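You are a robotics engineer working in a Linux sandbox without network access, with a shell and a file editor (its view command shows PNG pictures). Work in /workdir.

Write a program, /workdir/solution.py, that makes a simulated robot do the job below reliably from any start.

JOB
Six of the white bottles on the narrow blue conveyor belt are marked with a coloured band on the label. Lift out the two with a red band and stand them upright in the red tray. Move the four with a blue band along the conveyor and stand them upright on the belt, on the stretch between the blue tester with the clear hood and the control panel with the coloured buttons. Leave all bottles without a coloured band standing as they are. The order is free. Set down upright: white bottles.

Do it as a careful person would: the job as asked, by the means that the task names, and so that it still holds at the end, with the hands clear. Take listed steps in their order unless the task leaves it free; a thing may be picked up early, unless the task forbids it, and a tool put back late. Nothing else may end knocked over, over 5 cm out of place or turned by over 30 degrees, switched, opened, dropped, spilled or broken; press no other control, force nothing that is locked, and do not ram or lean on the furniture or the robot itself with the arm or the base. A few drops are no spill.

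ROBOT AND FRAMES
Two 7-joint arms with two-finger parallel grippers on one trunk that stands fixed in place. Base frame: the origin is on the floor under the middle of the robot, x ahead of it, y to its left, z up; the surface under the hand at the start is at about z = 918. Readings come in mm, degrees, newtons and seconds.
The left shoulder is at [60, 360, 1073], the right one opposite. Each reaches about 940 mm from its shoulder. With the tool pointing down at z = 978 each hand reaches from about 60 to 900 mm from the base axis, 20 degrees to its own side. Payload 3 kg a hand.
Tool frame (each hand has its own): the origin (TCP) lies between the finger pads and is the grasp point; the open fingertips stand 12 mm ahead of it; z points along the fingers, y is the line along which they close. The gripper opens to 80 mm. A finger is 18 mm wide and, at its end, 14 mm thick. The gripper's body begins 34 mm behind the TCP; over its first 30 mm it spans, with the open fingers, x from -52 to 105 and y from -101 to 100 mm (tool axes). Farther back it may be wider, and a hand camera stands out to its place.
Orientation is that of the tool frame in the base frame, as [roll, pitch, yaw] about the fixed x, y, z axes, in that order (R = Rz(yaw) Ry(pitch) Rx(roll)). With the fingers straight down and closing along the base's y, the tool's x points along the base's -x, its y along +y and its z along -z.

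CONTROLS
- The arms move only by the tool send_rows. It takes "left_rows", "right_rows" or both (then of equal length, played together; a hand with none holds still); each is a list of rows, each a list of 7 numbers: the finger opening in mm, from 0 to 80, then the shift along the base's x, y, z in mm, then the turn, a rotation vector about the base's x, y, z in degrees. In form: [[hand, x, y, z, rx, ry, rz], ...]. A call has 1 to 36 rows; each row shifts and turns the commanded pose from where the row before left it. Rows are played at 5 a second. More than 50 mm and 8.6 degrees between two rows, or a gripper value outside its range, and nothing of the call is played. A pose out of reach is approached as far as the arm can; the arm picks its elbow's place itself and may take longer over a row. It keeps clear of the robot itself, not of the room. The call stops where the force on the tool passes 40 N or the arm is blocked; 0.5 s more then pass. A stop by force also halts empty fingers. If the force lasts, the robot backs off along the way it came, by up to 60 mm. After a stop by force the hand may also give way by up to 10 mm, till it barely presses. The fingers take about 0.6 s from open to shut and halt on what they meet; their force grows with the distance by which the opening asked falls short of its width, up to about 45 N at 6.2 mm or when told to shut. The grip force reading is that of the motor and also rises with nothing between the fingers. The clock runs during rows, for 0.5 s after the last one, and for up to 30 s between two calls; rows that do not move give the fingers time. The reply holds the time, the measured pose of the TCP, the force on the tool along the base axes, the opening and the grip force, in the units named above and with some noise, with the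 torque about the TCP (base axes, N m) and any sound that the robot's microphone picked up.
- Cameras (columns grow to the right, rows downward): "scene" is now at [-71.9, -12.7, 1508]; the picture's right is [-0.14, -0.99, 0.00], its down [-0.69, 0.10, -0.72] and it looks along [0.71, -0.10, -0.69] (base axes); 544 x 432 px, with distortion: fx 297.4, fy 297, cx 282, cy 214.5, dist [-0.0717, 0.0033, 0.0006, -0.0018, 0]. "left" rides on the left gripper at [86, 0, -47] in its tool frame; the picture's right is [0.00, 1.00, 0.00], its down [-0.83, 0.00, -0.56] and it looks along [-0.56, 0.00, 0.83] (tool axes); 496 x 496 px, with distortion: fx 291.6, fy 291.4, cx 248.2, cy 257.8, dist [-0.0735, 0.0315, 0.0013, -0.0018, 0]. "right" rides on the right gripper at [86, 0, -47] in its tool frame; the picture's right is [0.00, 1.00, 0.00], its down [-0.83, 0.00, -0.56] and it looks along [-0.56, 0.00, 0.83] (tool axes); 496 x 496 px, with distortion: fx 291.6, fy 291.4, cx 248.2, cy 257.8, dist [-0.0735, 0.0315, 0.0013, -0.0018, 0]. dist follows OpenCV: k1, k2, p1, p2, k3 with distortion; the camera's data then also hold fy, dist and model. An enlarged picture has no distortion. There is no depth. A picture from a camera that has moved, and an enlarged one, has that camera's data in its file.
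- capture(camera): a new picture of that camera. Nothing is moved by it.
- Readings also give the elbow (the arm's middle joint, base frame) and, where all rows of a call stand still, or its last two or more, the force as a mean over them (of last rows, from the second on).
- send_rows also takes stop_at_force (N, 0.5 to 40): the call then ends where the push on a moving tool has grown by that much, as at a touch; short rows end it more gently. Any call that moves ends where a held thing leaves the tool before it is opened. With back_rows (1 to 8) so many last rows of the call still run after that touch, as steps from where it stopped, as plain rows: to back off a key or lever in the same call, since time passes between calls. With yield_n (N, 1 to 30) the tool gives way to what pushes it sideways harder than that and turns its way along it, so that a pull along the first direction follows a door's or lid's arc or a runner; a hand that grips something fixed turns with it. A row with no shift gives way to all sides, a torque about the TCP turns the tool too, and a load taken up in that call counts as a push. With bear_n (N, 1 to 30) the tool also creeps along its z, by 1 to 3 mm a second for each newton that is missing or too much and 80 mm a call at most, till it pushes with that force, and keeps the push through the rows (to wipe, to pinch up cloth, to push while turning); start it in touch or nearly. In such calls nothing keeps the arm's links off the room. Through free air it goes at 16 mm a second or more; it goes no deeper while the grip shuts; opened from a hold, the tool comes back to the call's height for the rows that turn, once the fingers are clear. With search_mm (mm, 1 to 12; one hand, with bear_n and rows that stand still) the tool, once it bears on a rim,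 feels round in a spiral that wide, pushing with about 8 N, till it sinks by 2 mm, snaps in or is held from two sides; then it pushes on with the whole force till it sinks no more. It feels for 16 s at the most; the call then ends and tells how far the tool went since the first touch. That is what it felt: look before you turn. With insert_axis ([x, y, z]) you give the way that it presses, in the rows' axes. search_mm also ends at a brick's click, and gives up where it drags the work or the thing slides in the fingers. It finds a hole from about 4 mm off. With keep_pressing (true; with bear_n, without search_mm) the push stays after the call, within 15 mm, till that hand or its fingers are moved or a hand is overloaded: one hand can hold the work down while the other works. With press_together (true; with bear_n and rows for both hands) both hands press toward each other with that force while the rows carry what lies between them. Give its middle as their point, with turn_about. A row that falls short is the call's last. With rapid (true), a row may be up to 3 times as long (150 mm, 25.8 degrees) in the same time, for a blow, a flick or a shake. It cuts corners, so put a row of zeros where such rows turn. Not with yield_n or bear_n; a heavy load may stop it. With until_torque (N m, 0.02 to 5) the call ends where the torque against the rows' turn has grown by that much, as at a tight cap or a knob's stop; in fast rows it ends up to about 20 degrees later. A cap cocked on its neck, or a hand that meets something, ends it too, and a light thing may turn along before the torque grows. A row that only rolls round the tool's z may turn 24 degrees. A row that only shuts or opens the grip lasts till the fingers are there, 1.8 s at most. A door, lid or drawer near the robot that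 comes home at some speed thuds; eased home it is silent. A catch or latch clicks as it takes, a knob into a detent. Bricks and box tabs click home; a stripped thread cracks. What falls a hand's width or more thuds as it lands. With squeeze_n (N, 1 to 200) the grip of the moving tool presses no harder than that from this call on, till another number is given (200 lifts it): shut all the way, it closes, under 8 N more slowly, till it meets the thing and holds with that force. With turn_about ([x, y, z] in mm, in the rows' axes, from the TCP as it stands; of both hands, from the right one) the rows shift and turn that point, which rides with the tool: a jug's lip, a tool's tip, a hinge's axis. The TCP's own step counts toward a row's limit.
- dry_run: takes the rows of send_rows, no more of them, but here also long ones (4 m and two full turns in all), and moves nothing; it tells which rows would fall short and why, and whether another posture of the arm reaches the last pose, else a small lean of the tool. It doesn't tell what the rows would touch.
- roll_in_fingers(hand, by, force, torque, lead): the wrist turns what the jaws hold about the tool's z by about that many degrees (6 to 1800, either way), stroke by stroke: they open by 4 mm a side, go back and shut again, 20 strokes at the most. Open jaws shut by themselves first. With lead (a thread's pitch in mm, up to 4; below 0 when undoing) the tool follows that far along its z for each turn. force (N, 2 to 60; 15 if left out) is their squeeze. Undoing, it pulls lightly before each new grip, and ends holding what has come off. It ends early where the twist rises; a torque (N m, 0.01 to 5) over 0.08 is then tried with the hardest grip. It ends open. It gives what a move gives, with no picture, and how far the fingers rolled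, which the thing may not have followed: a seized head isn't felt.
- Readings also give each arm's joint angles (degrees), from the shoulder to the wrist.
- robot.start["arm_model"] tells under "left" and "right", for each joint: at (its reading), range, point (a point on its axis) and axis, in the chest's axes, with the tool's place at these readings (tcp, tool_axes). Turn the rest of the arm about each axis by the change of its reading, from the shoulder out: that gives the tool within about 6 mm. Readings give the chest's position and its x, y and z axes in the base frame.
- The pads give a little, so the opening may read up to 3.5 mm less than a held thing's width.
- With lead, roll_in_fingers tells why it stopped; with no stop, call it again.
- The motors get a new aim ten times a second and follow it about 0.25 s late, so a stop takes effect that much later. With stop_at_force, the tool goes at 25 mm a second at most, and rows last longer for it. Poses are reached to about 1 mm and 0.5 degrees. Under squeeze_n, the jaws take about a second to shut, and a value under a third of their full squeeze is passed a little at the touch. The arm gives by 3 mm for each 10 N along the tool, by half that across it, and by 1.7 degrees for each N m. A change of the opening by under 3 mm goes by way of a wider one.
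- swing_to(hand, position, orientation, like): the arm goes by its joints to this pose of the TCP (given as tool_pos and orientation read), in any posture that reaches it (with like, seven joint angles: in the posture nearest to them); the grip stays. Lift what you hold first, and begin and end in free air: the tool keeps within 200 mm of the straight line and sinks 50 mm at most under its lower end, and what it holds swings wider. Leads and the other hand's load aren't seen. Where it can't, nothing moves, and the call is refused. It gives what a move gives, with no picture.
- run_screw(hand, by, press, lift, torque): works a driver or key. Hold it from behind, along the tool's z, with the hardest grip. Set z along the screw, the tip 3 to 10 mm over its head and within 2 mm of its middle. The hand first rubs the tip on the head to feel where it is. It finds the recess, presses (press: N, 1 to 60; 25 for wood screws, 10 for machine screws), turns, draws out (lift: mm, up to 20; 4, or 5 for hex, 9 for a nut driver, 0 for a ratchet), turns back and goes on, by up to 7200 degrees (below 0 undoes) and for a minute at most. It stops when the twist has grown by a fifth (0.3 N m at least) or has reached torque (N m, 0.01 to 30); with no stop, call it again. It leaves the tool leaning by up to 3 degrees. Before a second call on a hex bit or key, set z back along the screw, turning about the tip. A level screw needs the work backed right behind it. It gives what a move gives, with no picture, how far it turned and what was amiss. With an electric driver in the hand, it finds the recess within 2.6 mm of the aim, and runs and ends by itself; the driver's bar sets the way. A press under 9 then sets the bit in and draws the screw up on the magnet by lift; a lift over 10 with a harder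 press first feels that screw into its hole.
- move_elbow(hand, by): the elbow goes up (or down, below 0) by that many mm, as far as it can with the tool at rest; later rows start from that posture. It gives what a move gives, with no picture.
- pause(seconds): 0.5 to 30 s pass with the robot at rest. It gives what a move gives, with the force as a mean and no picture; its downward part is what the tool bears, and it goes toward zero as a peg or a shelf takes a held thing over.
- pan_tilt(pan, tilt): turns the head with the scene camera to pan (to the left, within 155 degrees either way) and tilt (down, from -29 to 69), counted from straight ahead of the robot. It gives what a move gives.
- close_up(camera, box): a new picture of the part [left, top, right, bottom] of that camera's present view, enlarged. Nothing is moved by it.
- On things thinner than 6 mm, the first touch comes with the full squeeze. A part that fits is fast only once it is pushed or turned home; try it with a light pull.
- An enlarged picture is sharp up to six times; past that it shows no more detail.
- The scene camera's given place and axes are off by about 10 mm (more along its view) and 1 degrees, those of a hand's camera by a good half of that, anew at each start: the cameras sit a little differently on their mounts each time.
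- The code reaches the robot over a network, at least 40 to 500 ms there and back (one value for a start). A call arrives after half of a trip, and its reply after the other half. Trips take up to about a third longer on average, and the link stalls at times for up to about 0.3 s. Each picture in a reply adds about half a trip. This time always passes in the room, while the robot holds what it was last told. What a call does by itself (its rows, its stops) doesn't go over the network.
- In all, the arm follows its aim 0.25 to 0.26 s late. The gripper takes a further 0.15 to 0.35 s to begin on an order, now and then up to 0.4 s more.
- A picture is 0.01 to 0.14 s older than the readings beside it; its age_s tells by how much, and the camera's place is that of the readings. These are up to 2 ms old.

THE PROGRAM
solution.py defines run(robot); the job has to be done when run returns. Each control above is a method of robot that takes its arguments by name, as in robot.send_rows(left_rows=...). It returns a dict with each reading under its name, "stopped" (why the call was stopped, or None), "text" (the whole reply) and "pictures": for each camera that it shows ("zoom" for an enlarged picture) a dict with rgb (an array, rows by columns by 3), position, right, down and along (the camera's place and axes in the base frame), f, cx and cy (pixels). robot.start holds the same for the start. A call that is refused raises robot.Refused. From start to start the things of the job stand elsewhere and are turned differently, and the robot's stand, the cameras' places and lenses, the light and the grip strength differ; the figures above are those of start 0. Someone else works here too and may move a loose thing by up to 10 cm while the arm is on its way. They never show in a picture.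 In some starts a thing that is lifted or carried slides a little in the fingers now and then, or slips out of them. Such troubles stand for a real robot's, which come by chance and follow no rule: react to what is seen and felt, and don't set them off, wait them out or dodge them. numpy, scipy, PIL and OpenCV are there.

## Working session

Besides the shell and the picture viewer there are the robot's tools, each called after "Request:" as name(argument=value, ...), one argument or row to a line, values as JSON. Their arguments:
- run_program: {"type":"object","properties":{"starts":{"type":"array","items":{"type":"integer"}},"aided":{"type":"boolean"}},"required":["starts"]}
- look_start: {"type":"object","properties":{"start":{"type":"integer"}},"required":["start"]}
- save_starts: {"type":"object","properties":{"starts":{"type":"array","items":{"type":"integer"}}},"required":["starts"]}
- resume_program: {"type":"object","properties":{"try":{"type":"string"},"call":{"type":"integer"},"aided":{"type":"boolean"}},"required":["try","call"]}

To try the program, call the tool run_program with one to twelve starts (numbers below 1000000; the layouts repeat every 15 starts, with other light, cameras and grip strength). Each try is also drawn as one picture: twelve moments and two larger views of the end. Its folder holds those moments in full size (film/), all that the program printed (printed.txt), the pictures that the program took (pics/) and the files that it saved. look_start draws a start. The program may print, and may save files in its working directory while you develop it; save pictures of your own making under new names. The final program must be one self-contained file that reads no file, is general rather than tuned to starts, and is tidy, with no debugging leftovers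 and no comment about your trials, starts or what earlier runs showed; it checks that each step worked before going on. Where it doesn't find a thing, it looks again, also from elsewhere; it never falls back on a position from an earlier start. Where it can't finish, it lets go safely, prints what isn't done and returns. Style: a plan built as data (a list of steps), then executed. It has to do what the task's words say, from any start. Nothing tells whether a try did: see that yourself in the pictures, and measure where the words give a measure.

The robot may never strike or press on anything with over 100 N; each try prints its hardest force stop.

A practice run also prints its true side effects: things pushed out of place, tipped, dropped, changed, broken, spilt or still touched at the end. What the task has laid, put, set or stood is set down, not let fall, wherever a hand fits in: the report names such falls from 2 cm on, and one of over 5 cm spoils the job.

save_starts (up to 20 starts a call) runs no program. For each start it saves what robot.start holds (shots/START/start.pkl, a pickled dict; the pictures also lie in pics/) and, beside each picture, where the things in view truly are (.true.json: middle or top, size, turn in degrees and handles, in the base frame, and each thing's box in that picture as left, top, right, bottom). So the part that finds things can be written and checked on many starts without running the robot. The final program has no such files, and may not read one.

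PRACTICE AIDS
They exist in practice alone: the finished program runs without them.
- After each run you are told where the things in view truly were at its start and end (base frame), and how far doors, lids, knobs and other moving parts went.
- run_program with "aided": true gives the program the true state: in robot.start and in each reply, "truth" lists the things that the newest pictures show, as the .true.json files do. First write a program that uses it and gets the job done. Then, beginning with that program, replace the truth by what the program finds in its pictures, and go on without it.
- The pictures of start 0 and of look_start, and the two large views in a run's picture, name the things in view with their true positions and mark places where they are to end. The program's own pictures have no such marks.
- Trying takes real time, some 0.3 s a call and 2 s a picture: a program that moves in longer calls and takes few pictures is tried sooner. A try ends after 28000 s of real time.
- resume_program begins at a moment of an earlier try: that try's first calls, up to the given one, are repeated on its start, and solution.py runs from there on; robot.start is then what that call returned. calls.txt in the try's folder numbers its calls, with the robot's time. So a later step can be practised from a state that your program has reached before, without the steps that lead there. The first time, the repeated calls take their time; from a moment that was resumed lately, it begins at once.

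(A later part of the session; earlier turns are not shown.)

```bash
cd /workdir; cat src/p1_head.py src/p2_view.py
```

```text
"""Sort the banded bottles: red ones into the red tray, blue ones onto the belt's free stretch.

The cameras build a map of bottles, belt, tester, panel and tray. From the map a plan (a list of
steps) is made and executed. Every step is checked; when one fails, the robot looks again and
plans anew. Lengths are in mm, angles in degrees, places in the base frame.
"""
from collections import Counter, namedtuple
from dataclasses import dataclass, field
from functools import lru_cache

import cv2
import numpy as np
from scipy import ndimage, sparse
from scipy.optimize import least_squares
from scipy.sparse.csgraph import dijkstra
from scipy.spatial.transform import Rotation

WANTED = {"red": 2, "blue": 4}
BAND_STRENGTH = {"red": (0.2, 0.5), "blue": (0.08, 0.3)}     # from a tint on white paper to the band's own colour

# Heights of the surfaces, and the bottle's measures above its foot.
BENCH_Z, BELT_Z, TRAY_Z = 918.0, 920.0, 921.0
BODY_R, CAP_R = 17.5, 14.0
BAND_H, SHOULDER_H, CAP_H, TOP_H = 31.0, 76.0, 88.5, 96.0
TRAY_HALF, TRAY_RIM_Z = np.array([100.0, 70.0]), 953.0
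BELT_HALF = 29.0

# The part of the room that is mapped: lower corner and size.
AREA_MIN, AREA_SIZE = np.array([80.0, -760.0]), (1100, 1520)

UP = np.array([0.0, 0.0, 1.0])


class Trouble(Exception):
    """A step did not work out; the robot has to look again."""


def unit(angle):
    return np.stack([np.cos(np.radians(angle)), np.sin(np.radians(angle))], -1)


def normed(vectors):
    return vectors / (np.linalg.norm(vectors, axis=-1, keepdims=True) + 1e-9)


def heading(vector):
    return np.degrees(np.arctan2(vector[..., 1], vector[..., 0]))


def at_height(xy, z):
    xy = np.asarray(xy, float)
    return np.concatenate([xy[..., :2], np.broadcast_to(np.asarray(z, float)[..., None], xy.shape[:-1] + (1,))], -1)


def distance(a, b):
    return np.linalg.norm(np.asarray(a)[..., :2] - np.asarray(b)[..., :2], axis=-1)


def grid(*axes):
    return np.stack(np.meshgrid(*axes, indexing="ij"), -1)


def area_grid(step):
    return AREA_MIN + grid(np.arange(0, AREA_SIZE[0], step), np.arange(0, AREA_SIZE[1], step))


# ---------------------------------------------------------------- pictures

class View:
    """One picture with its camera. `mount` is the camera's shared, still changing correction."""

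    def __init__(self, picture, mount, hidden_by=()):
        self.mount = mount
        self.given_position = np.array(picture["position"], float)
        self.given_axes = Rotation.from_matrix([picture[k] for k in ("right", "down", "along")]).as_matrix()
        self.focal = np.array([picture["f"], picture.get("fy", picture["f"])])
        self.centre = np.array([picture["cx"], picture["cy"]])
        self.lens = np.array(picture.get("dist", np.zeros(5)), float)
        self.size = np.array(picture["rgb"].shape[1::-1])
        self.hidden_by = hidden_by
        level, red, green = balance(picture["rgb"])
        self.bright = level / max(np.percentile(level, 60), 40)
        self.gold = goldness(level, red, green) * ramp(self.bright, 0.3, 0.5)
        self.red = np.minimum(red, red - green)
        self.blue = np.minimum(-red, -green)
        self.green = np.minimum(green, green - red)
        self.caps = []

    @property
    def position(self):
        return self.given_position + self.mount[3:] @ self.given_axes

    @property
    def axes(self):
        return Rotation.from_rotvec(self.mount[:3], degrees=True).as_matrix() @ self.given_axes

    def project(self, points):
        local = (np.asarray(points, float) - self.position) @ self.axes.T
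        depth = np.maximum(local[..., 2], 1.0)
        x, y = np.clip(local[..., 0] / depth, -1.4, 1.4), np.clip(local[..., 1] / depth, -1.4, 1.4)
        k1, k2, p1, p2, k3 = self.lens
        r2 = x * x + y * y
        radial = 1 + r2 * (k1 + r2 * (k2 + r2 * k3))
        bent = [x * radial + 2 * p1 * x * y + p2 * (r2 + 2 * x * x),
                y * radial + 2 * p2 * x * y + p1 * (r2 + 2 * y * y)]
        return np.stack(bent, -1) * self.focal + self.centre

    def locate(self, pixel, z):
        """The point at height z that a pixel shows."""
        flat = cv2.undistortPoints(((pixel - self.centre) / self.focal).reshape(1, 1, 2), np.eye(3), self.lens)
        ray = np.append(flat.ravel(), 1.0) @ self.axes
        return self.position + ray * (z - self.position[2]) / ray[2]

    def scale(self, point):
        """Pixels for each mm at a point."""
        return self.focal[0] / max((point - self.position) @ self.axes[2], 1.0)

    def steepness(self, point):
        """The sine of the angle by which the camera looks down on a point."""
        return normed(self.position - point)[2]

    def open_mask(self):
        """Where the picture shows the room, not the robot's own fingers or their load."""
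        mask = np.ones(self.size[::-1], np.float32)
        for corners in self.hidden_by:
            cv2.fillConvexPoly(mask, cv2.convexHull(self.project(corners).astype(np.int32)), 0)
        return mask

    def read(self, image, points):
        return pixels(image, self.project(points))

    def shows(self, points):
        return self.read(self.open_mask(), points) > 0.99


def pixels(image, where):
    return ndimage.map_coordinates(image, [where[..., 1], where[..., 0]], order=1, cval=0.0)


def balance(rgb):
    """Brightness, and the log ratios of red and of green to blue, each against grey of that brightness."""
    smooth = cv2.GaussianBlur(rgb.astype(np.float32), (0, 0), 0.7) + 12
    level = smooth[..., 1]
    ratios = np.log(smooth[..., :2] / smooth[..., 2:])
    some_level, some = level[::3, ::3].ravel(), ratios[::3, ::3].reshape(-1, 2)
    grey = (some_level > 70) & (np.abs(some + [0.12, 0.06]) < [0.3, 0.16]).all(1)
    if grey.sum() > 200:
        shade = np.stack([np.ones_like(some_level), 1 - some_level / 267], -1)[grey]
        weight = np.ones(len(shade))
        for _ in range(6):
            root = np.sqrt(weight)[:, None]
            cast = np.linalg.lstsq(shade * root, some[grey] * root, rcond=None)[0]
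            weight = 1 / (1 + (np.linalg.norm(some[grey] - shade @ cast, axis=1) / 0.04) ** 2)
        ratios = ratios - cast[0] - (1 - np.maximum(level, 110) / 267)[..., None] * cast[1]
    ratios = ratios.astype(np.float32)
    return level - 12, ratios[..., 0], ratios[..., 1]


def goldness(level, red, green):
    """0 to 1. Colour fades toward white, so bright pixels count more and glints within gold are filled."""
    yellow = np.minimum(red, green) - np.maximum(np.abs(red - green) - 0.15, 0)
    gold = ramp(yellow / np.clip((262 - level) / 95, 0.28, 1), 0.03, 0.17)
    return np.where(ndimage.binary_fill_holes(gold > 0.5) & (level > 215), 1, gold).astype(np.float32)


def ramp(values, low, high):
    return np.clip((values - low) / (high - low), 0, 1)


def side_points(view, xy, floor, heights, radius=BODY_R):
    """Points on a standing bottle's side that faces the camera, one row for each height."""
    around = xy + radius * unit(heading(view.position[:2] - xy) + np.linspace(-45, 45, 9))
    return np.array([at_height(around, floor + h) for h in heights])


def cap_outline(view, middle):
    """Evenly spaced pixels on a standing cap's outline, and their outward normals."""
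    ring = at_height(unit(np.arange(0, 360, 10)), 0.0)
    rims = np.vstack([middle + ring * r + UP * h for r, h in ((CAP_R, -7.5), (CAP_R, 5.5), (CAP_R - 1.5, 7.3))])
    hull = cv2.convexHull(view.project(rims).astype(np.float32)).reshape(-1, 2)
    hull = np.vstack([hull, hull[:1]])
    run = np.r_[0, np.cumsum(np.linalg.norm(np.diff(hull, axis=0), axis=1))]
    even = np.linspace(0, run[-1], 40, endpoint=False)
    outline = np.stack([np.interp(even, run, hull[:, k]) for k in (0, 1)], -1)
    normals = normed((np.roll(outline, -1, 0) - np.roll(outline, 1, 0))[:, ::-1] * [1, -1])
    return outline, normals * np.sign(((outline - outline.mean(0)) * normals).sum())


def fit_cap(view, gold, visible, middle):
    """Moves a cap's outline onto the edge of the gold patch. Gives its middle and the share that fits."""
    for span in (8.0, 5.0, 3.0, 3.0):
        outline, normals = cap_outline(view, middle)
        scale = view.scale(middle)
        offsets = np.linspace(-span, span, 41) * scale
        probes = outline[:, None] + normals[:, None] * offsets[:, None]
        profile = pixels(gold, probes)
        fall = -ndimage.gaussian_filter1d(profile, 2, axis=1, order=1, mode="nearest")
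        edge = offsets[fall.argmax(1)]
        strength = ramp(profile[:, :20].max(1) - profile[:, 20:].min(1), 0.2, 0.6)
        strength *= (np.abs(edge) < offsets[-1]) * (pixels(visible, probes[:, 20]) > 0.99)
        weight = strength
        for _ in range(5):
            stiffness = normals.T @ (normals * weight[:, None]) + 0.05 * np.eye(2)
            shift = np.linalg.solve(stiffness, normals.T @ (weight * edge))
            miss = (edge - normals @ shift) / max(scale, 0.8)
            weight = strength / (1 + (miss / (0.25 * span)) ** 2)
        middle = view.locate(view.project(middle) + shift, middle[2])
    return middle, float(np.mean(strength * (np.abs(miss) < 1.5)))


Cap = namedtuple("Cap", "pixel fit")


def gold_spots(view, z):
    """Places at height z where a gold patch of about a cap's size shows, steeply and large enough."""
    places = at_height(area_grid(2.5), z)
    plan = view.read(view.gold * view.open_mask(), places).astype(np.float32)
    blob = cv2.GaussianBlur(plan, (0, 0), 3.0) - cv2.GaussianBlur(plan, (0, 0), 8.0)
    spots = places[(blob == ndimage.maximum_filter(blob, 7)) & (blob > 0.12)]
    return [spot for spot in spots if view.scale(spot) > 0.55 and view.steepness(spot) > 0.38]


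def find_caps(view):
    """Finds the gold caps of standing bottles and keeps them in view.caps."""
    gold, visible = view.gold, view.open_mask()
    found = []
    for middle in gold_spots(view, BELT_Z + CAP_H):
        middle, fit = fit_cap(view, gold, visible, middle)
        outline, _ = cap_outline(view, middle)
        inside = view.project(middle) + (outline - view.project(middle)) * np.array([0.35, 0.7])[:, None, None]
        close = view.scale(middle) > 1.5
        filled = pixels(gold, inside).mean() > (0.3 if close else 0.5)
        if fit > 0.5 and filled and (close and fit > 0.8 or has_shoulder(view, middle)):
            found.append((fit, middle))
    kept = []
    for fit, middle in sorted(found, key=lambda cap: -cap[0]):
        if all(distance(middle, other) > 25 for _, other in kept):
            kept.append((fit, middle))
    view.caps = [Cap(view.project(middle), fit) for fit, middle in kept]


def has_shoulder(view, middle):
    """Whether dark glass shows under a cap, as far as the view can tell."""
    if distance(view.position, middle) < 0.25 * (view.position - middle)[2]:
        return True
    glass = side_points(view, middle[:2], middle[2] - CAP_H, (69, 71), BODY_R - 1)
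    seen = view.shows(glass)
    return seen.sum() < 4 or np.percentile(view.read(view.bright, glass)[seen], 25) < 0.5


class Likeness:
    """Tells how well a view agrees with a whole bottle in any pose, part by part."""
    PARTS = (("paper", BODY_R, (8, 12, 16, 20, 23.2)), ("band", BODY_R, (24.8, 26.5, 35.5, 37.2)),
             ("paper", BODY_R, (38.8, 42, 45, 48, 52, 56, 61, 66.2)), ("glass", 16.5, (67.8, 69.5)), ("cap", CAP_R - 0.5, (82.5, 86.5, 90.5, 94.5)))
    INSIDE, OUTSIDE = np.array([-0.95, -0.7, -0.35, 0, 0.35, 0.7, 0.95]), np.array([-1.07, 1.07])

    def __init__(self, view, band):
        self.view = view
        light = ramp(view.bright * np.exp(np.maximum(np.maximum(view.red, view.blue), 0)), 0.3, 0.55)
        coloured = ramp(getattr(view, band), *BAND_STRENGTH[band]) * light
        colours = {"paper": light * (1 - coloured) * (1 - view.gold), "band": coloured, "glass": 1 - light,
                   "cap": np.maximum(view.gold, 0.4 * light)}
        visible = view.open_mask() > 0
        self.colours = {part: cv2.GaussianBlur(np.where(visible, image, 0.4).astype(np.float32), (0, 0), 1.0)
                        for part, image in colours.items()}

    @staticmethod
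    def convinces(shares):
        return (shares > [0.75, 0.4, 0.85, 0.2, 0.3]).all(-1)

    def __call__(self, feet, axes):
        side = normed(np.cross(axes, self.view.position - feet))
        across = np.r_[self.INSIDE, self.OUTSIDE][:, None]
        around = side[:, None] * across + np.cross(side, axes)[:, None] * np.sqrt(np.maximum(1 - across ** 2, 0))
        shares = []
        for part, radius, heights in self.PARTS:
            middles = feet[:, None] + axes[:, None] * np.array(heights)[:, None]
            seen = self.view.read(self.colours[part], middles[:, :, None] + radius * around[:, None]).mean(1)
            shares.append(seen[:, :-2].mean(1) - (0.3 * seen[:, -2:].mean(1) if part in ("glass", "cap") else 0))
        return np.stack(shares, -1)


def fit_bottle(judges, foot, axis, shifts, tilts, toll=lambda caps: 0):
    """Shifts a bottle along `shifts` and tilts it about its cap toward `tilts` till it matches the views best."""
    moves = np.array([[*shift, 0, 0, 0] for shift in shifts] + [[0, 0, 0, *tilt] for tilt in tilts], float)
    steps = grid(*[[0, -1, 1]] * len(moves)).reshape(-1, len(moves)) @ moves
    cap = foot + CAP_H * axis
    for size in (4.0, 2.0, 1.0, 0.5):
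        for _ in range(6):
            caps, axes = cap + size * steps[:, :3], normed(axis + size * steps[:, 3:] / 55)
            best = (sum(judge(caps - CAP_H * axes, axes).mean(1) for judge in judges) - toll(caps)).argmax()
            cap, axis = caps[best], axes[best]
            if best == 0:
                break
    foot = cap - CAP_H * axis
    return foot, axis, np.array([judge(foot[None], axis[None])[0] for judge in judges])


def find_hanging(view, band, grip, yaw, before):
    """Foot, axis and fit of a bottle that hangs by its cap at `grip`. Since `before` it may have slid and swung."""
    judge, flat = Likeness(view, band), at_height(unit(np.array([yaw, yaw + 90])), 0.0)
    tried = grid(np.arange(0, 21, 2.5), np.arange(-0.8, 0.81, 0.08), np.arange(-0.4, 0.41, 0.08)).reshape(-1, 3)
    axes = normed(UP + tried[:, 1:] @ flat)
    feet = grip - UP * tried[:, :1] - CAP_H * axes
    scores, guesses = judge(feet, axes).mean(1), [before]
    for _ in range(4):
        best = scores.argmax()
        guesses.append((feet[best], axes[best]))
        scores[np.linalg.norm(feet - feet[best], axis=1) < 14] = 0
    fits = [fit_bottle([judge], foot, axis, [UP, *flat], flat, lambda caps: (distance(caps, grip) / 45) ** 2)
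            for foot, axis in guesses]
    foot, axis, shares = max(fits, key=lambda fit: fit[2].mean() - np.linalg.norm(fit[1] - before[1]) / 12)
    return foot, axis, shares[0]


def guess_lying(judge, known, floor):
    """Rough feet and axes of bottles that may lie in a view: a coloured band, paper round it, then glass."""
    view, places = judge.view, at_height(area_grid(4), BELT_Z + 2 * BODY_R - 2)
    plan = {part: ndimage.uniform_filter(view.read(image, places), 2) for part, image in judge.colours.items()}
    bands = places[(plan["band"] > 0.4) & (distance(places, view.position) < 420)]
    for other in known:
        bands = bands[distance(bands, other) > 27]
    axes = at_height(unit(np.arange(0, 360, 10)), 0.0)

    def share(part, heights):
        probes = bands[:, None, None] + axes[:, None] * (np.array(heights) - BAND_H)[:, None]
        return cells(plan[part], probes, 4)

    scores = share("paper", (15, 47, 58)).min(-1) * share("glass", (70, 74)).max(-1) * (0.5 + share("cap", (86, 92)).max(-1))
    guesses = []
    for k in np.argsort(-scores.max(1, initial=0))[:150]:
        if scores[k].max() > 0.15 and all(distance(bands[k], other) > 22 for other, _ in guesses):
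            guesses.append((bands[k], axes[scores[k].argmax()]))
    return [(at_height(band - BAND_H * axis, floor(band) + BODY_R), axis) for band, axis in guesses[:8]]


def find_lying(views, band, known, floor):
    """Foot and axis of a lying bottle with this band, or None. `known` are places of other bottles."""
    judges, found = [Likeness(view, band) for view in views], []
    for judge in judges[-2:]:
        for foot, axis in guess_lying(judge, known, floor):
            foot, axis, shares = fit_bottle(judges, foot, axis, np.eye(3)[:2], [np.cross(UP, axis)])
            if len(views) > 1 and shares.mean() > 0.55:
                propped = fit_bottle(judges, foot, axis, np.eye(3), [np.cross(UP, axis), UP])
                if propped[2].mean() > shares.mean() + 0.04 and propped[0][2] + max(propped[1][2], 0) * CAP_H > foot[2] + 6:
                    foot, axis, shares = propped
            if Likeness.convinces(shares).sum() >= min(len(views), 2) and abs(axis[2]) < 0.7:
                found.append((shares.mean(), foot, axis))
    return max(found, key=lambda fit: fit[0])[1:] if found else None


def find_pads(views, expected):
    """Pixels of the two finger pads: the dark patches that stay put while the room moves behind them."""
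    lightest = np.max([view.bright for view in views], axis=0)
    dark = ndimage.binary_opening(lightest < 0.52, iterations=4)
    labels, count = ndimage.label(dark)
    patches = [np.argwhere(labels == k)[:, ::-1] for k in range(1, count + 1)]
    middles = [patch.mean(0) for patch in patches if 1500 < len(patch) < 6000]
    found = [[m for m in middles if np.linalg.norm(m - pixel) < 70] for pixel in views[0].project(expected)]
    return np.array([near[0] for near in found]) if all(len(near) == 1 for near in found) else None


def adjust(mount, misses):
    """Sets a camera's mount so that misses() becomes small. Gives the typical miss that is left."""
    def all_misses(correction):
        mount[:] = correction
        return np.r_[correction / [1.0, 1.0, 1.0, 12, 12, 20], misses()]

    best = least_squares(all_misses, mount.copy(), loss="soft_l1", f_scale=0.7, x_scale=[1, 1, 1, 5, 5, 5]).x
    return np.median(np.abs(all_misses(best)[6:]))


def calibrate_hand(views, pads):
    """Corrects a hand camera, so that it sees its own pads in place and its views agree on the caps."""
    pad_pixels = find_pads(views, pads)

    def pad_misses():
        return np.zeros(0) if pad_pixels is None else (views[0].project(pads) - pad_pixels).ravel() / 4

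    def cap_misses():
        misses = []
        for track in tracks:
            places = np.array([view.locate(pixel, BELT_Z + CAP_H)[:2] for view, pixel, _ in track])
            trust = np.array([[min(view.scale(place), 1.4) ** 1.5] for view, _, place in track])
            misses.append(((places - (places * trust ** 2).sum(0) / (trust ** 2).sum()) * trust).ravel())
        return np.concatenate(misses)

    if pad_pixels is not None:
        adjust(views[0].mount, pad_misses)
    for gate in (18.0, 6.0):
        sightings = [(view, cap.pixel, view.locate(cap.pixel, BELT_Z + CAP_H))
                     for view in views for cap in view.caps if cap.fit > 0.7]
        tracks = []
        for sighting in sorted(sightings, key=lambda s: -s[0].scale(s[2])):
            near = [track for track in tracks if distance(track[0][2], sighting[2]) < gate]
            if near:
                near[0].append(sighting)
            else:
                tracks.append([sighting])
        tracks = [track for track in tracks if len(track) > 1]
        if sum(len(track) - 1 for track in tracks) < 5:
            return False
        left_over = adjust(views[0].mount, lambda: np.r_[pad_misses(), cap_misses()])
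    return left_over < 0.6


def calibrate_scene(views, known):
    """Corrects the scene camera, so that it sees the known caps in their places."""
    sightings = [(view, cap.pixel) for view in views for cap in view.caps]
    if len(sightings) < 5 or len(known) < 5:
        return False

    def offsets():
        return known[None, :, :2] - np.array([view.locate(pixel, BELT_Z + CAP_H)[:2] for view, pixel in sightings])[:, None]

    shifts = offsets().reshape(-1, 2)
    shifts = shifts[np.linalg.norm(shifts, axis=1) < 90]
    if not len(shifts):
        return False
    shift = max(shifts, key=lambda s: np.exp(-(distance(shifts, s) / 9) ** 2).sum() - np.linalg.norm(s) / 40)
    for gate in (14.0, 8.0):
        gaps = distance(offsets(), shift)
        pairs = [(view, pixel, known[row.argmin()]) for (view, pixel), row in zip(sightings, gaps) if row.min() < gate]
        if len(pairs) < 5:
            return False
        left_over = adjust(views[0].mount, lambda: np.concatenate([v.project(cap) - pixel for v, pixel, cap in pairs]))
        shift = np.zeros(2)
    return left_over < 1.5
```

```bash
cd /workdir; cat src/p3_world.py
```

```text
# ---------------------------------------------------------------- the map

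@dataclass(eq=False)
class Bottle:
    xy: np.ndarray
    error: float = 99.0          # how far off xy may be
    seen: int = 0                # number of the last look that showed it
    votes: dict = field(default_factory=lambda: {"plain": 0.01, "red": 0.0, "blue": 0.0})

    @property
    def band(self):
        return max(self.votes, key=self.votes.get)


@dataclass(eq=False)
class Fallen:
    """A banded bottle that lies on its side."""
    band: str
    foot: np.ndarray
    axis: np.ndarray

    def point(self, height):
        return self.foot + np.asarray(height, float)[..., None] * self.axis


@dataclass
class Frame:
    """A place and a heading on the bench, with local coordinates along and across that heading."""
    origin: np.ndarray
    angle: float

    def to_base(self, local):
        return self.origin + np.asarray(local, float) @ unit(np.array([self.angle, self.angle + 90]))

    def to_local(self, xy):
        return (np.asarray(xy)[..., :2] - self.origin) @ unit(np.array([self.angle, self.angle + 90])).T


def cells(raster, xy, step=1):
    index = np.rint((xy[..., :2] - AREA_MIN) / step).astype(int)
    return raster[np.clip(index[..., 0], 0, raster.shape[0] - 1), np.clip(index[..., 1], 0, raster.shape[1] - 1)]


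def top_view(views, colour, low, high, z):
    """How much of a colour the views show at height z, on a 2 mm raster of the bench."""
    places = at_height(area_grid(2), z)
    total, weight = 0.0, 1e-3
    for view in views:
        where = view.project(places)
        visible = pixels(view.open_mask(), where)
        total = total + visible * pixels(ramp(getattr(view, colour), low, high) * (view.bright > 0.12), where)
        weight = weight + visible
    return total / weight


def best_frame(score, start, stages):
    """Coarse to fine search over (x, y, angle). A stage is (spans, steps, width of the edge probes)."""
    best = np.array(start, float)
    for spans, steps, width in stages:
        tried = best + grid(*[np.arange(-a, a + b / 2, b) for a, b in zip(spans, steps)]).reshape(-1, 3)
        axes = np.stack([unit(tried[:, 2]), unit(tried[:, 2] + 90)], 1)
        scores = score(lambda raster, local: cells(raster, tried[:, None, :2] + local @ axes, 2), width)
        best = tried[scores >= scores.max() - 0.004].mean(0) if width < 5 else tried[scores.argmax()]
    return Frame(best[:2], best[2]), scores.max()


class World:
    """What is known of the bench. In the belt's frame x runs across it, away from the robot, y along it."""

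    def __init__(self):
        self.bottles, self.fallen = [], []
        self.belt = self.tray = None
        self.tester_y = self.panel_y = None
        self.looks = 0

    def marked(self, band=None):
        return [b for b in self.bottles if b.band != "plain" and band in (None, b.band)]

    def forget(self, bottle):
        self.bottles = [b for b in self.bottles if b is not bottle]
        self.fallen = [b for b in self.fallen if b is not bottle]

    def lacks(self, band):
        return len(self.marked(band)) + sum(fallen.band == band for fallen in self.fallen) < WANTED[band]

    def taken(self, skip=None):
        """The places that bottles take up."""
        standing = [bottle.xy for bottle in self.bottles if bottle is not skip]
        return standing + [point[:2] for fallen in self.fallen for point in fallen.point([10, BAND_H, 58, 86])]

    def floor(self, xy):
        if self.tray and (np.abs(self.tray.to_local(xy)) < TRAY_HALF).all():
            return TRAY_Z
        return BENCH_Z if self.belt and abs(self.belt.to_local(xy)[0]) > BELT_HALF + 8 else BELT_Z

    def stretch(self):
        """From where to where along the belt the blue bottles belong."""
        return self.panel_y + 20, self.tester_y - 82

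    def is_home(self, bottle):
        if bottle.band == "red":
            return bool((np.abs(self.tray.to_local(bottle.xy)) < TRAY_HALF - BODY_R).all())
        across, along = self.belt.to_local(bottle.xy)
        return abs(across) < BELT_HALF - BODY_R and self.stretch()[0] + 25 < along < self.stretch()[1] - 25

    def homes(self, band):
        """Places for the bottles with this band, the preferred ones first."""
        if band == "red":
            return self.tray.to_base([[-42, 0], [42, 0], [0, 0], [-55, 25], [55, -25], [-55, -25], [55, 25]])
        far, near = self.stretch()
        along = np.r_[np.linspace(far + 62, near - 58, WANTED["blue"]), np.arange(far + 45, near - 44, 10)]
        return self.belt.to_base([[0, y] for y in along])

    def obstacles(self, skip=None):
        """Everything as upright prisms: (corners, rounding, top)."""
        def box(x0, x1, y0, y1, top):
            return self.belt.to_base([[x0, y0], [x1, y0], [x1, y1], [x0, y1]]), 0, top

        things = []
        for bottle in self.bottles:
            if bottle is not skip:
                things += [([bottle.xy], BODY_R, BELT_Z + SHOULDER_H), ([bottle.xy], CAP_R, BELT_Z + TOP_H)]
                if bottle.band == "plain" and self.belt and self.belt.to_local(bottle.xy)[0] < -85:
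                    things.append(([bottle.xy], 62, 945))                      # the tray that it stands in
        for fallen in self.fallen:
            if fallen is not skip:
                ends = fallen.point([10, TOP_H - 10])
                things.append((ends[:, :2], BODY_R + 2, ends[:, 2].max() + BODY_R))
        if self.tray:
            rim = self.tray.to_base((TRAY_HALF - 3) * [[1, 1], [1, -1], [-1, -1], [-1, 1]])
            things += [([rim[k - 1], rim[k]], 3, TRAY_RIM_Z) for k in range(4)]
        if self.belt:
            things.append(box(90, 450, -900, 900, 1018))                       # glassware and tools behind the belt
            if self.tester_y is None:
                things.append(box(106, 450, -900, 900, 1100))
            else:
                y = self.tester_y
                things += [box(78, 280, y - 82, y + 82, 984),                  # the tester, its hood and handle
                           box(137, 280, y - 57, y + 57, 1100), box(106, 140, y - 44, y + 44, 1090)]
            if self.panel_y is not None:
                y = self.panel_y
                things += [box(-290, -70, y - 110, y, 1000), box(-290, -70, y - 500, y - 110, 1060),
                           box(48, 72, y - 85, y + 20, 960), box(45, 70, y - 44, y - 17, 1046)]   # gate and lever
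        return things

    def heights(self, around, above=0.0, skip=None):
        """A 1 mm raster of the obstacles' tops, each grown sideways and upward."""
        raster = np.full(AREA_SIZE, BENCH_Z, np.float32)
        for corners, rounding, top in sorted(self.obstacles(skip), key=lambda thing: thing[2]):
            corners = np.rint((np.array(corners) - AREA_MIN)[:, ::-1] * 16).astype(np.int32)
            cv2.fillConvexPoly(raster, corners, top + above, shift=4)
            if rounding + around >= 1:
                cv2.polylines(raster, [np.vstack([corners, corners[:1]])], True, top + above,
                              int(round(2 * (rounding + around))), shift=4)
        return raster

    def clearance(self, places, above, skip=None):
        """How far each place is from the nearest thing that is higher than `above`."""
        free = (self.heights(0.0, skip=skip) <= above).astype(np.uint8)
        return cells(cv2.distanceTransform(free, cv2.DIST_L2, 5), places)

    # ---- what the pictures add

    def absorb(self, view, slack=0.0):
        """Brings the bottles up to date with a view. A view with slack is too coarse to rule one out."""
        self.looks += 1
        unseen = list(self.bottles)
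        for cap in sorted(view.caps, key=lambda c: -c.fit):
            middle = view.locate(cap.pixel, BELT_Z + CAP_H)
            middle = view.locate(cap.pixel, self.floor(middle) + CAP_H)
            if self.belt and self.belt.to_local(middle)[0] > 100 + slack:
                continue
            error = slack + (0.3 + 1.5 / view.scale(middle)) / cap.fit ** 2
            bottle = min(self.bottles, key=lambda b: distance(b.xy, middle), default=None)
            if bottle is None or distance(bottle.xy, middle) > 30:
                bottle = Bottle(middle[:2])
                self.bottles.append(bottle)
            elif bottle in unseen:
                unseen.remove(bottle)
            else:
                continue
            if error < 1.3 * bottle.error or distance(bottle.xy, middle) > 2 * error + 2:
                bottle.xy, bottle.error = middle[:2], error
            bottle.seen = self.looks
        tops, visible = self.heights(-1.0), view.open_mask()

        def in_sight(points, beyond):
            rays = normed(view.position - points)
            along = points[..., None, :] + rays[..., None, :] * np.arange(beyond, 260, 4)[:, None]
            return (cells(tops, along) < along[..., 2]).all(-1) & (view.read(visible, points) > 0.99)

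        for bottle in list(self.bottles):
            if bottle not in unseen:
                read_band(view, bottle, self.floor(bottle.xy), in_sight)
            elif not slack:
                lid = at_height(bottle.xy + 9 * unit(np.arange(0, 360, 45)), BELT_Z + TOP_H + 1)
                plain_to_see = view.scale(lid[0]) > 0.6 and view.steepness(lid[0]) > 0.45 and in_sight(lid, 4).all()
                if plain_to_see and view.read(view.gold, lid - 4 * UP).mean() < 0.25:
                    self.forget(bottle)

    def find_belt(self, views):
        blue = top_view(views, "blue", 0.12, 0.3, BELT_Z)
        along = np.arange(-600, 400, 12.0)

        def score(read, width):
            def line(across):
                return read(blue, np.stack([np.full_like(along, across), along], -1))
            return sum((line(side * (BELT_HALF - width)) - line(side * (BELT_HALF + width))).mean(1) for side in (-1, 1))

        belt, fit = best_frame(score, (750, 0, 0), [((300, 0, 24), (6, 1, 1), 10), ((10, 0, 1.5), (1, 1, 0.15), 3)])
        if fit > 0.08:
            self.belt = belt
        return fit > 0.08

    def find_tester(self, views):
        """The tester is the blue top with a green button and display just behind the belt."""
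        blue, green = top_view(views, "blue", 0.08, 0.2, 968), top_view(views, "green", 0.12, 0.3, 972)
        along = np.arange(-700, 700, 2.0)
        strip = self.belt.to_base(grid(np.arange(80, 136, 4.0), along))
        blue, green = cells(blue, strip, 2), cells(green, strip, 2)
        cover = ramp(np.maximum(blue, green).mean(0), 0.15, 0.45)
        shape = np.r_[-np.ones(15), np.ones(80), -np.ones(15)] / 80
        score = np.convolve(cover, shape, "same") * (np.convolve(green.mean(0), np.ones(80) / 80, "same") > 0.02)
        if score.max() > 0.6:
            self.tester_y = along[score > score.max() - 0.03].mean()
        return score.max() > 0.6

    def find_panel(self, views):
        """The panel begins just before its green button, which has a red one beside it."""
        places = area_grid(2)
        across, along = np.moveaxis(self.belt.to_local(places), -1, 0)
        for view in views:
            green = ndimage.uniform_filter(top_view([view], "green", 0.12, 0.3, 968), 5) > 0.7
            red = ndimage.uniform_filter(top_view([view], "red", 0.25, 0.5, 968), 5) > 0.7
            labels, count = ndimage.label(green & (across > -330) & (across < -80) & (along < self.tester_y - 250))
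            for button in sorted((places[labels == k].mean(0) for k in range(1, count + 1)), key=lambda p: -p[1]):
                if red[distance(places, button - 46 * unit(self.belt.angle + 90)) < 20].any():
                    self.panel_y = self.belt.to_local(button)[1] + 55
                    return True
        return False

    def find_tray(self, views):
        """Fits the tray's outline to the edge of the red patch; parts of it may be hidden."""
        rim, foot = (top_view(views, "red", 0.4, 0.6, z) for z in (TRAY_RIM_Z - 2, BENCH_Z + 2))
        body = ndimage.uniform_filter(rim, 45)
        if body.max() < 0.35:
            return False
        sides = [(np.array(side), t) for side in ((1, 0), (-1, 0), (0, 1), (0, -1))
                 for t in np.linspace(-0.85, 0.85, 9 if side[0] else 13)]
        edge = np.array([(side + t * np.abs(side[::-1])) * TRAY_HALF for side, t in sides])
        outward = np.array([side for side, _ in sides])
        inside = grid(np.linspace(-85, 85, 6), np.linspace(-55, 55, 4)).reshape(-1, 2)

        def score(read, width):
            def red(out):
                return np.minimum(read(rim, edge + outward * out), read(foot, edge + outward * (out - 2)))
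            return 0.7 * (red(-width) - red(width)).mean(1) + 0.3 * read(rim, inside).mean(1)

        start = (*area_grid(2)[body > 0.9 * body.max()].mean(0), 0)
        tray, fit = best_frame(score, start, [((90, 90, 90), (10, 10, 6), 12), ((12, 12, 6), (3, 3, 2), 6),
                                              ((5, 5, 3), (1, 1, 0.75), 3)])
        if self.tray:
            _, as_before = best_frame(score, (*self.tray.origin, self.tray.angle), [((4, 4, 2), (2, 2, 1), 3)])
            if fit > max(as_before + 0.12, 0.4):
                self.move_tray(tray)
        elif fit > 0.55:
            self.tray = tray
        return fit > 0.55

    def move_tray(self, tray):
        """What stands in a tray that was moved has gone with it."""
        tray.angle += 180 * round((self.tray.angle - tray.angle) / 180)
        for bottle in self.bottles:
            if self.floor(bottle.xy) == TRAY_Z:
                bottle.xy, bottle.error = tray.to_base(self.tray.to_local(bottle.xy)), 10.0
        self.tray = tray


def read_band(view, bottle, floor, in_sight):
    """Adds a vote on a standing bottle's band, if enough of its label is in sight."""
    sight = view.position - at_height(bottle.xy, floor + BAND_H)
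    slant = np.linalg.norm(sight[:2]) / np.linalg.norm(sight)
    band = side_points(view, bottle.xy, floor, BAND_H + np.array([-4, 0, 4]))
    paper = side_points(view, bottle.xy, floor, (46, 52, 58))
    on_band, on_paper = in_sight(band, 12), in_sight(paper, 12)
    if 14 * slant * view.scale(band[1, 4]) < 3.5 or on_band.sum() < 10 or on_paper.sum() < 8:
        return
    red, blue = (view.read(colour, band)[on_band] - np.median(view.read(colour, paper)[on_paper])
                 for colour in (view.red, view.blue))
    shares = {"red": np.mean(red > 0.25), "blue": np.mean(blue > 0.15)}
    shares["plain"] = 0.6 * (1 - sum(shares.values()))
    for name in bottle.votes:
        bottle.votes[name] = 0.8 * bottle.votes[name] + shares[name] * on_band.mean()
```

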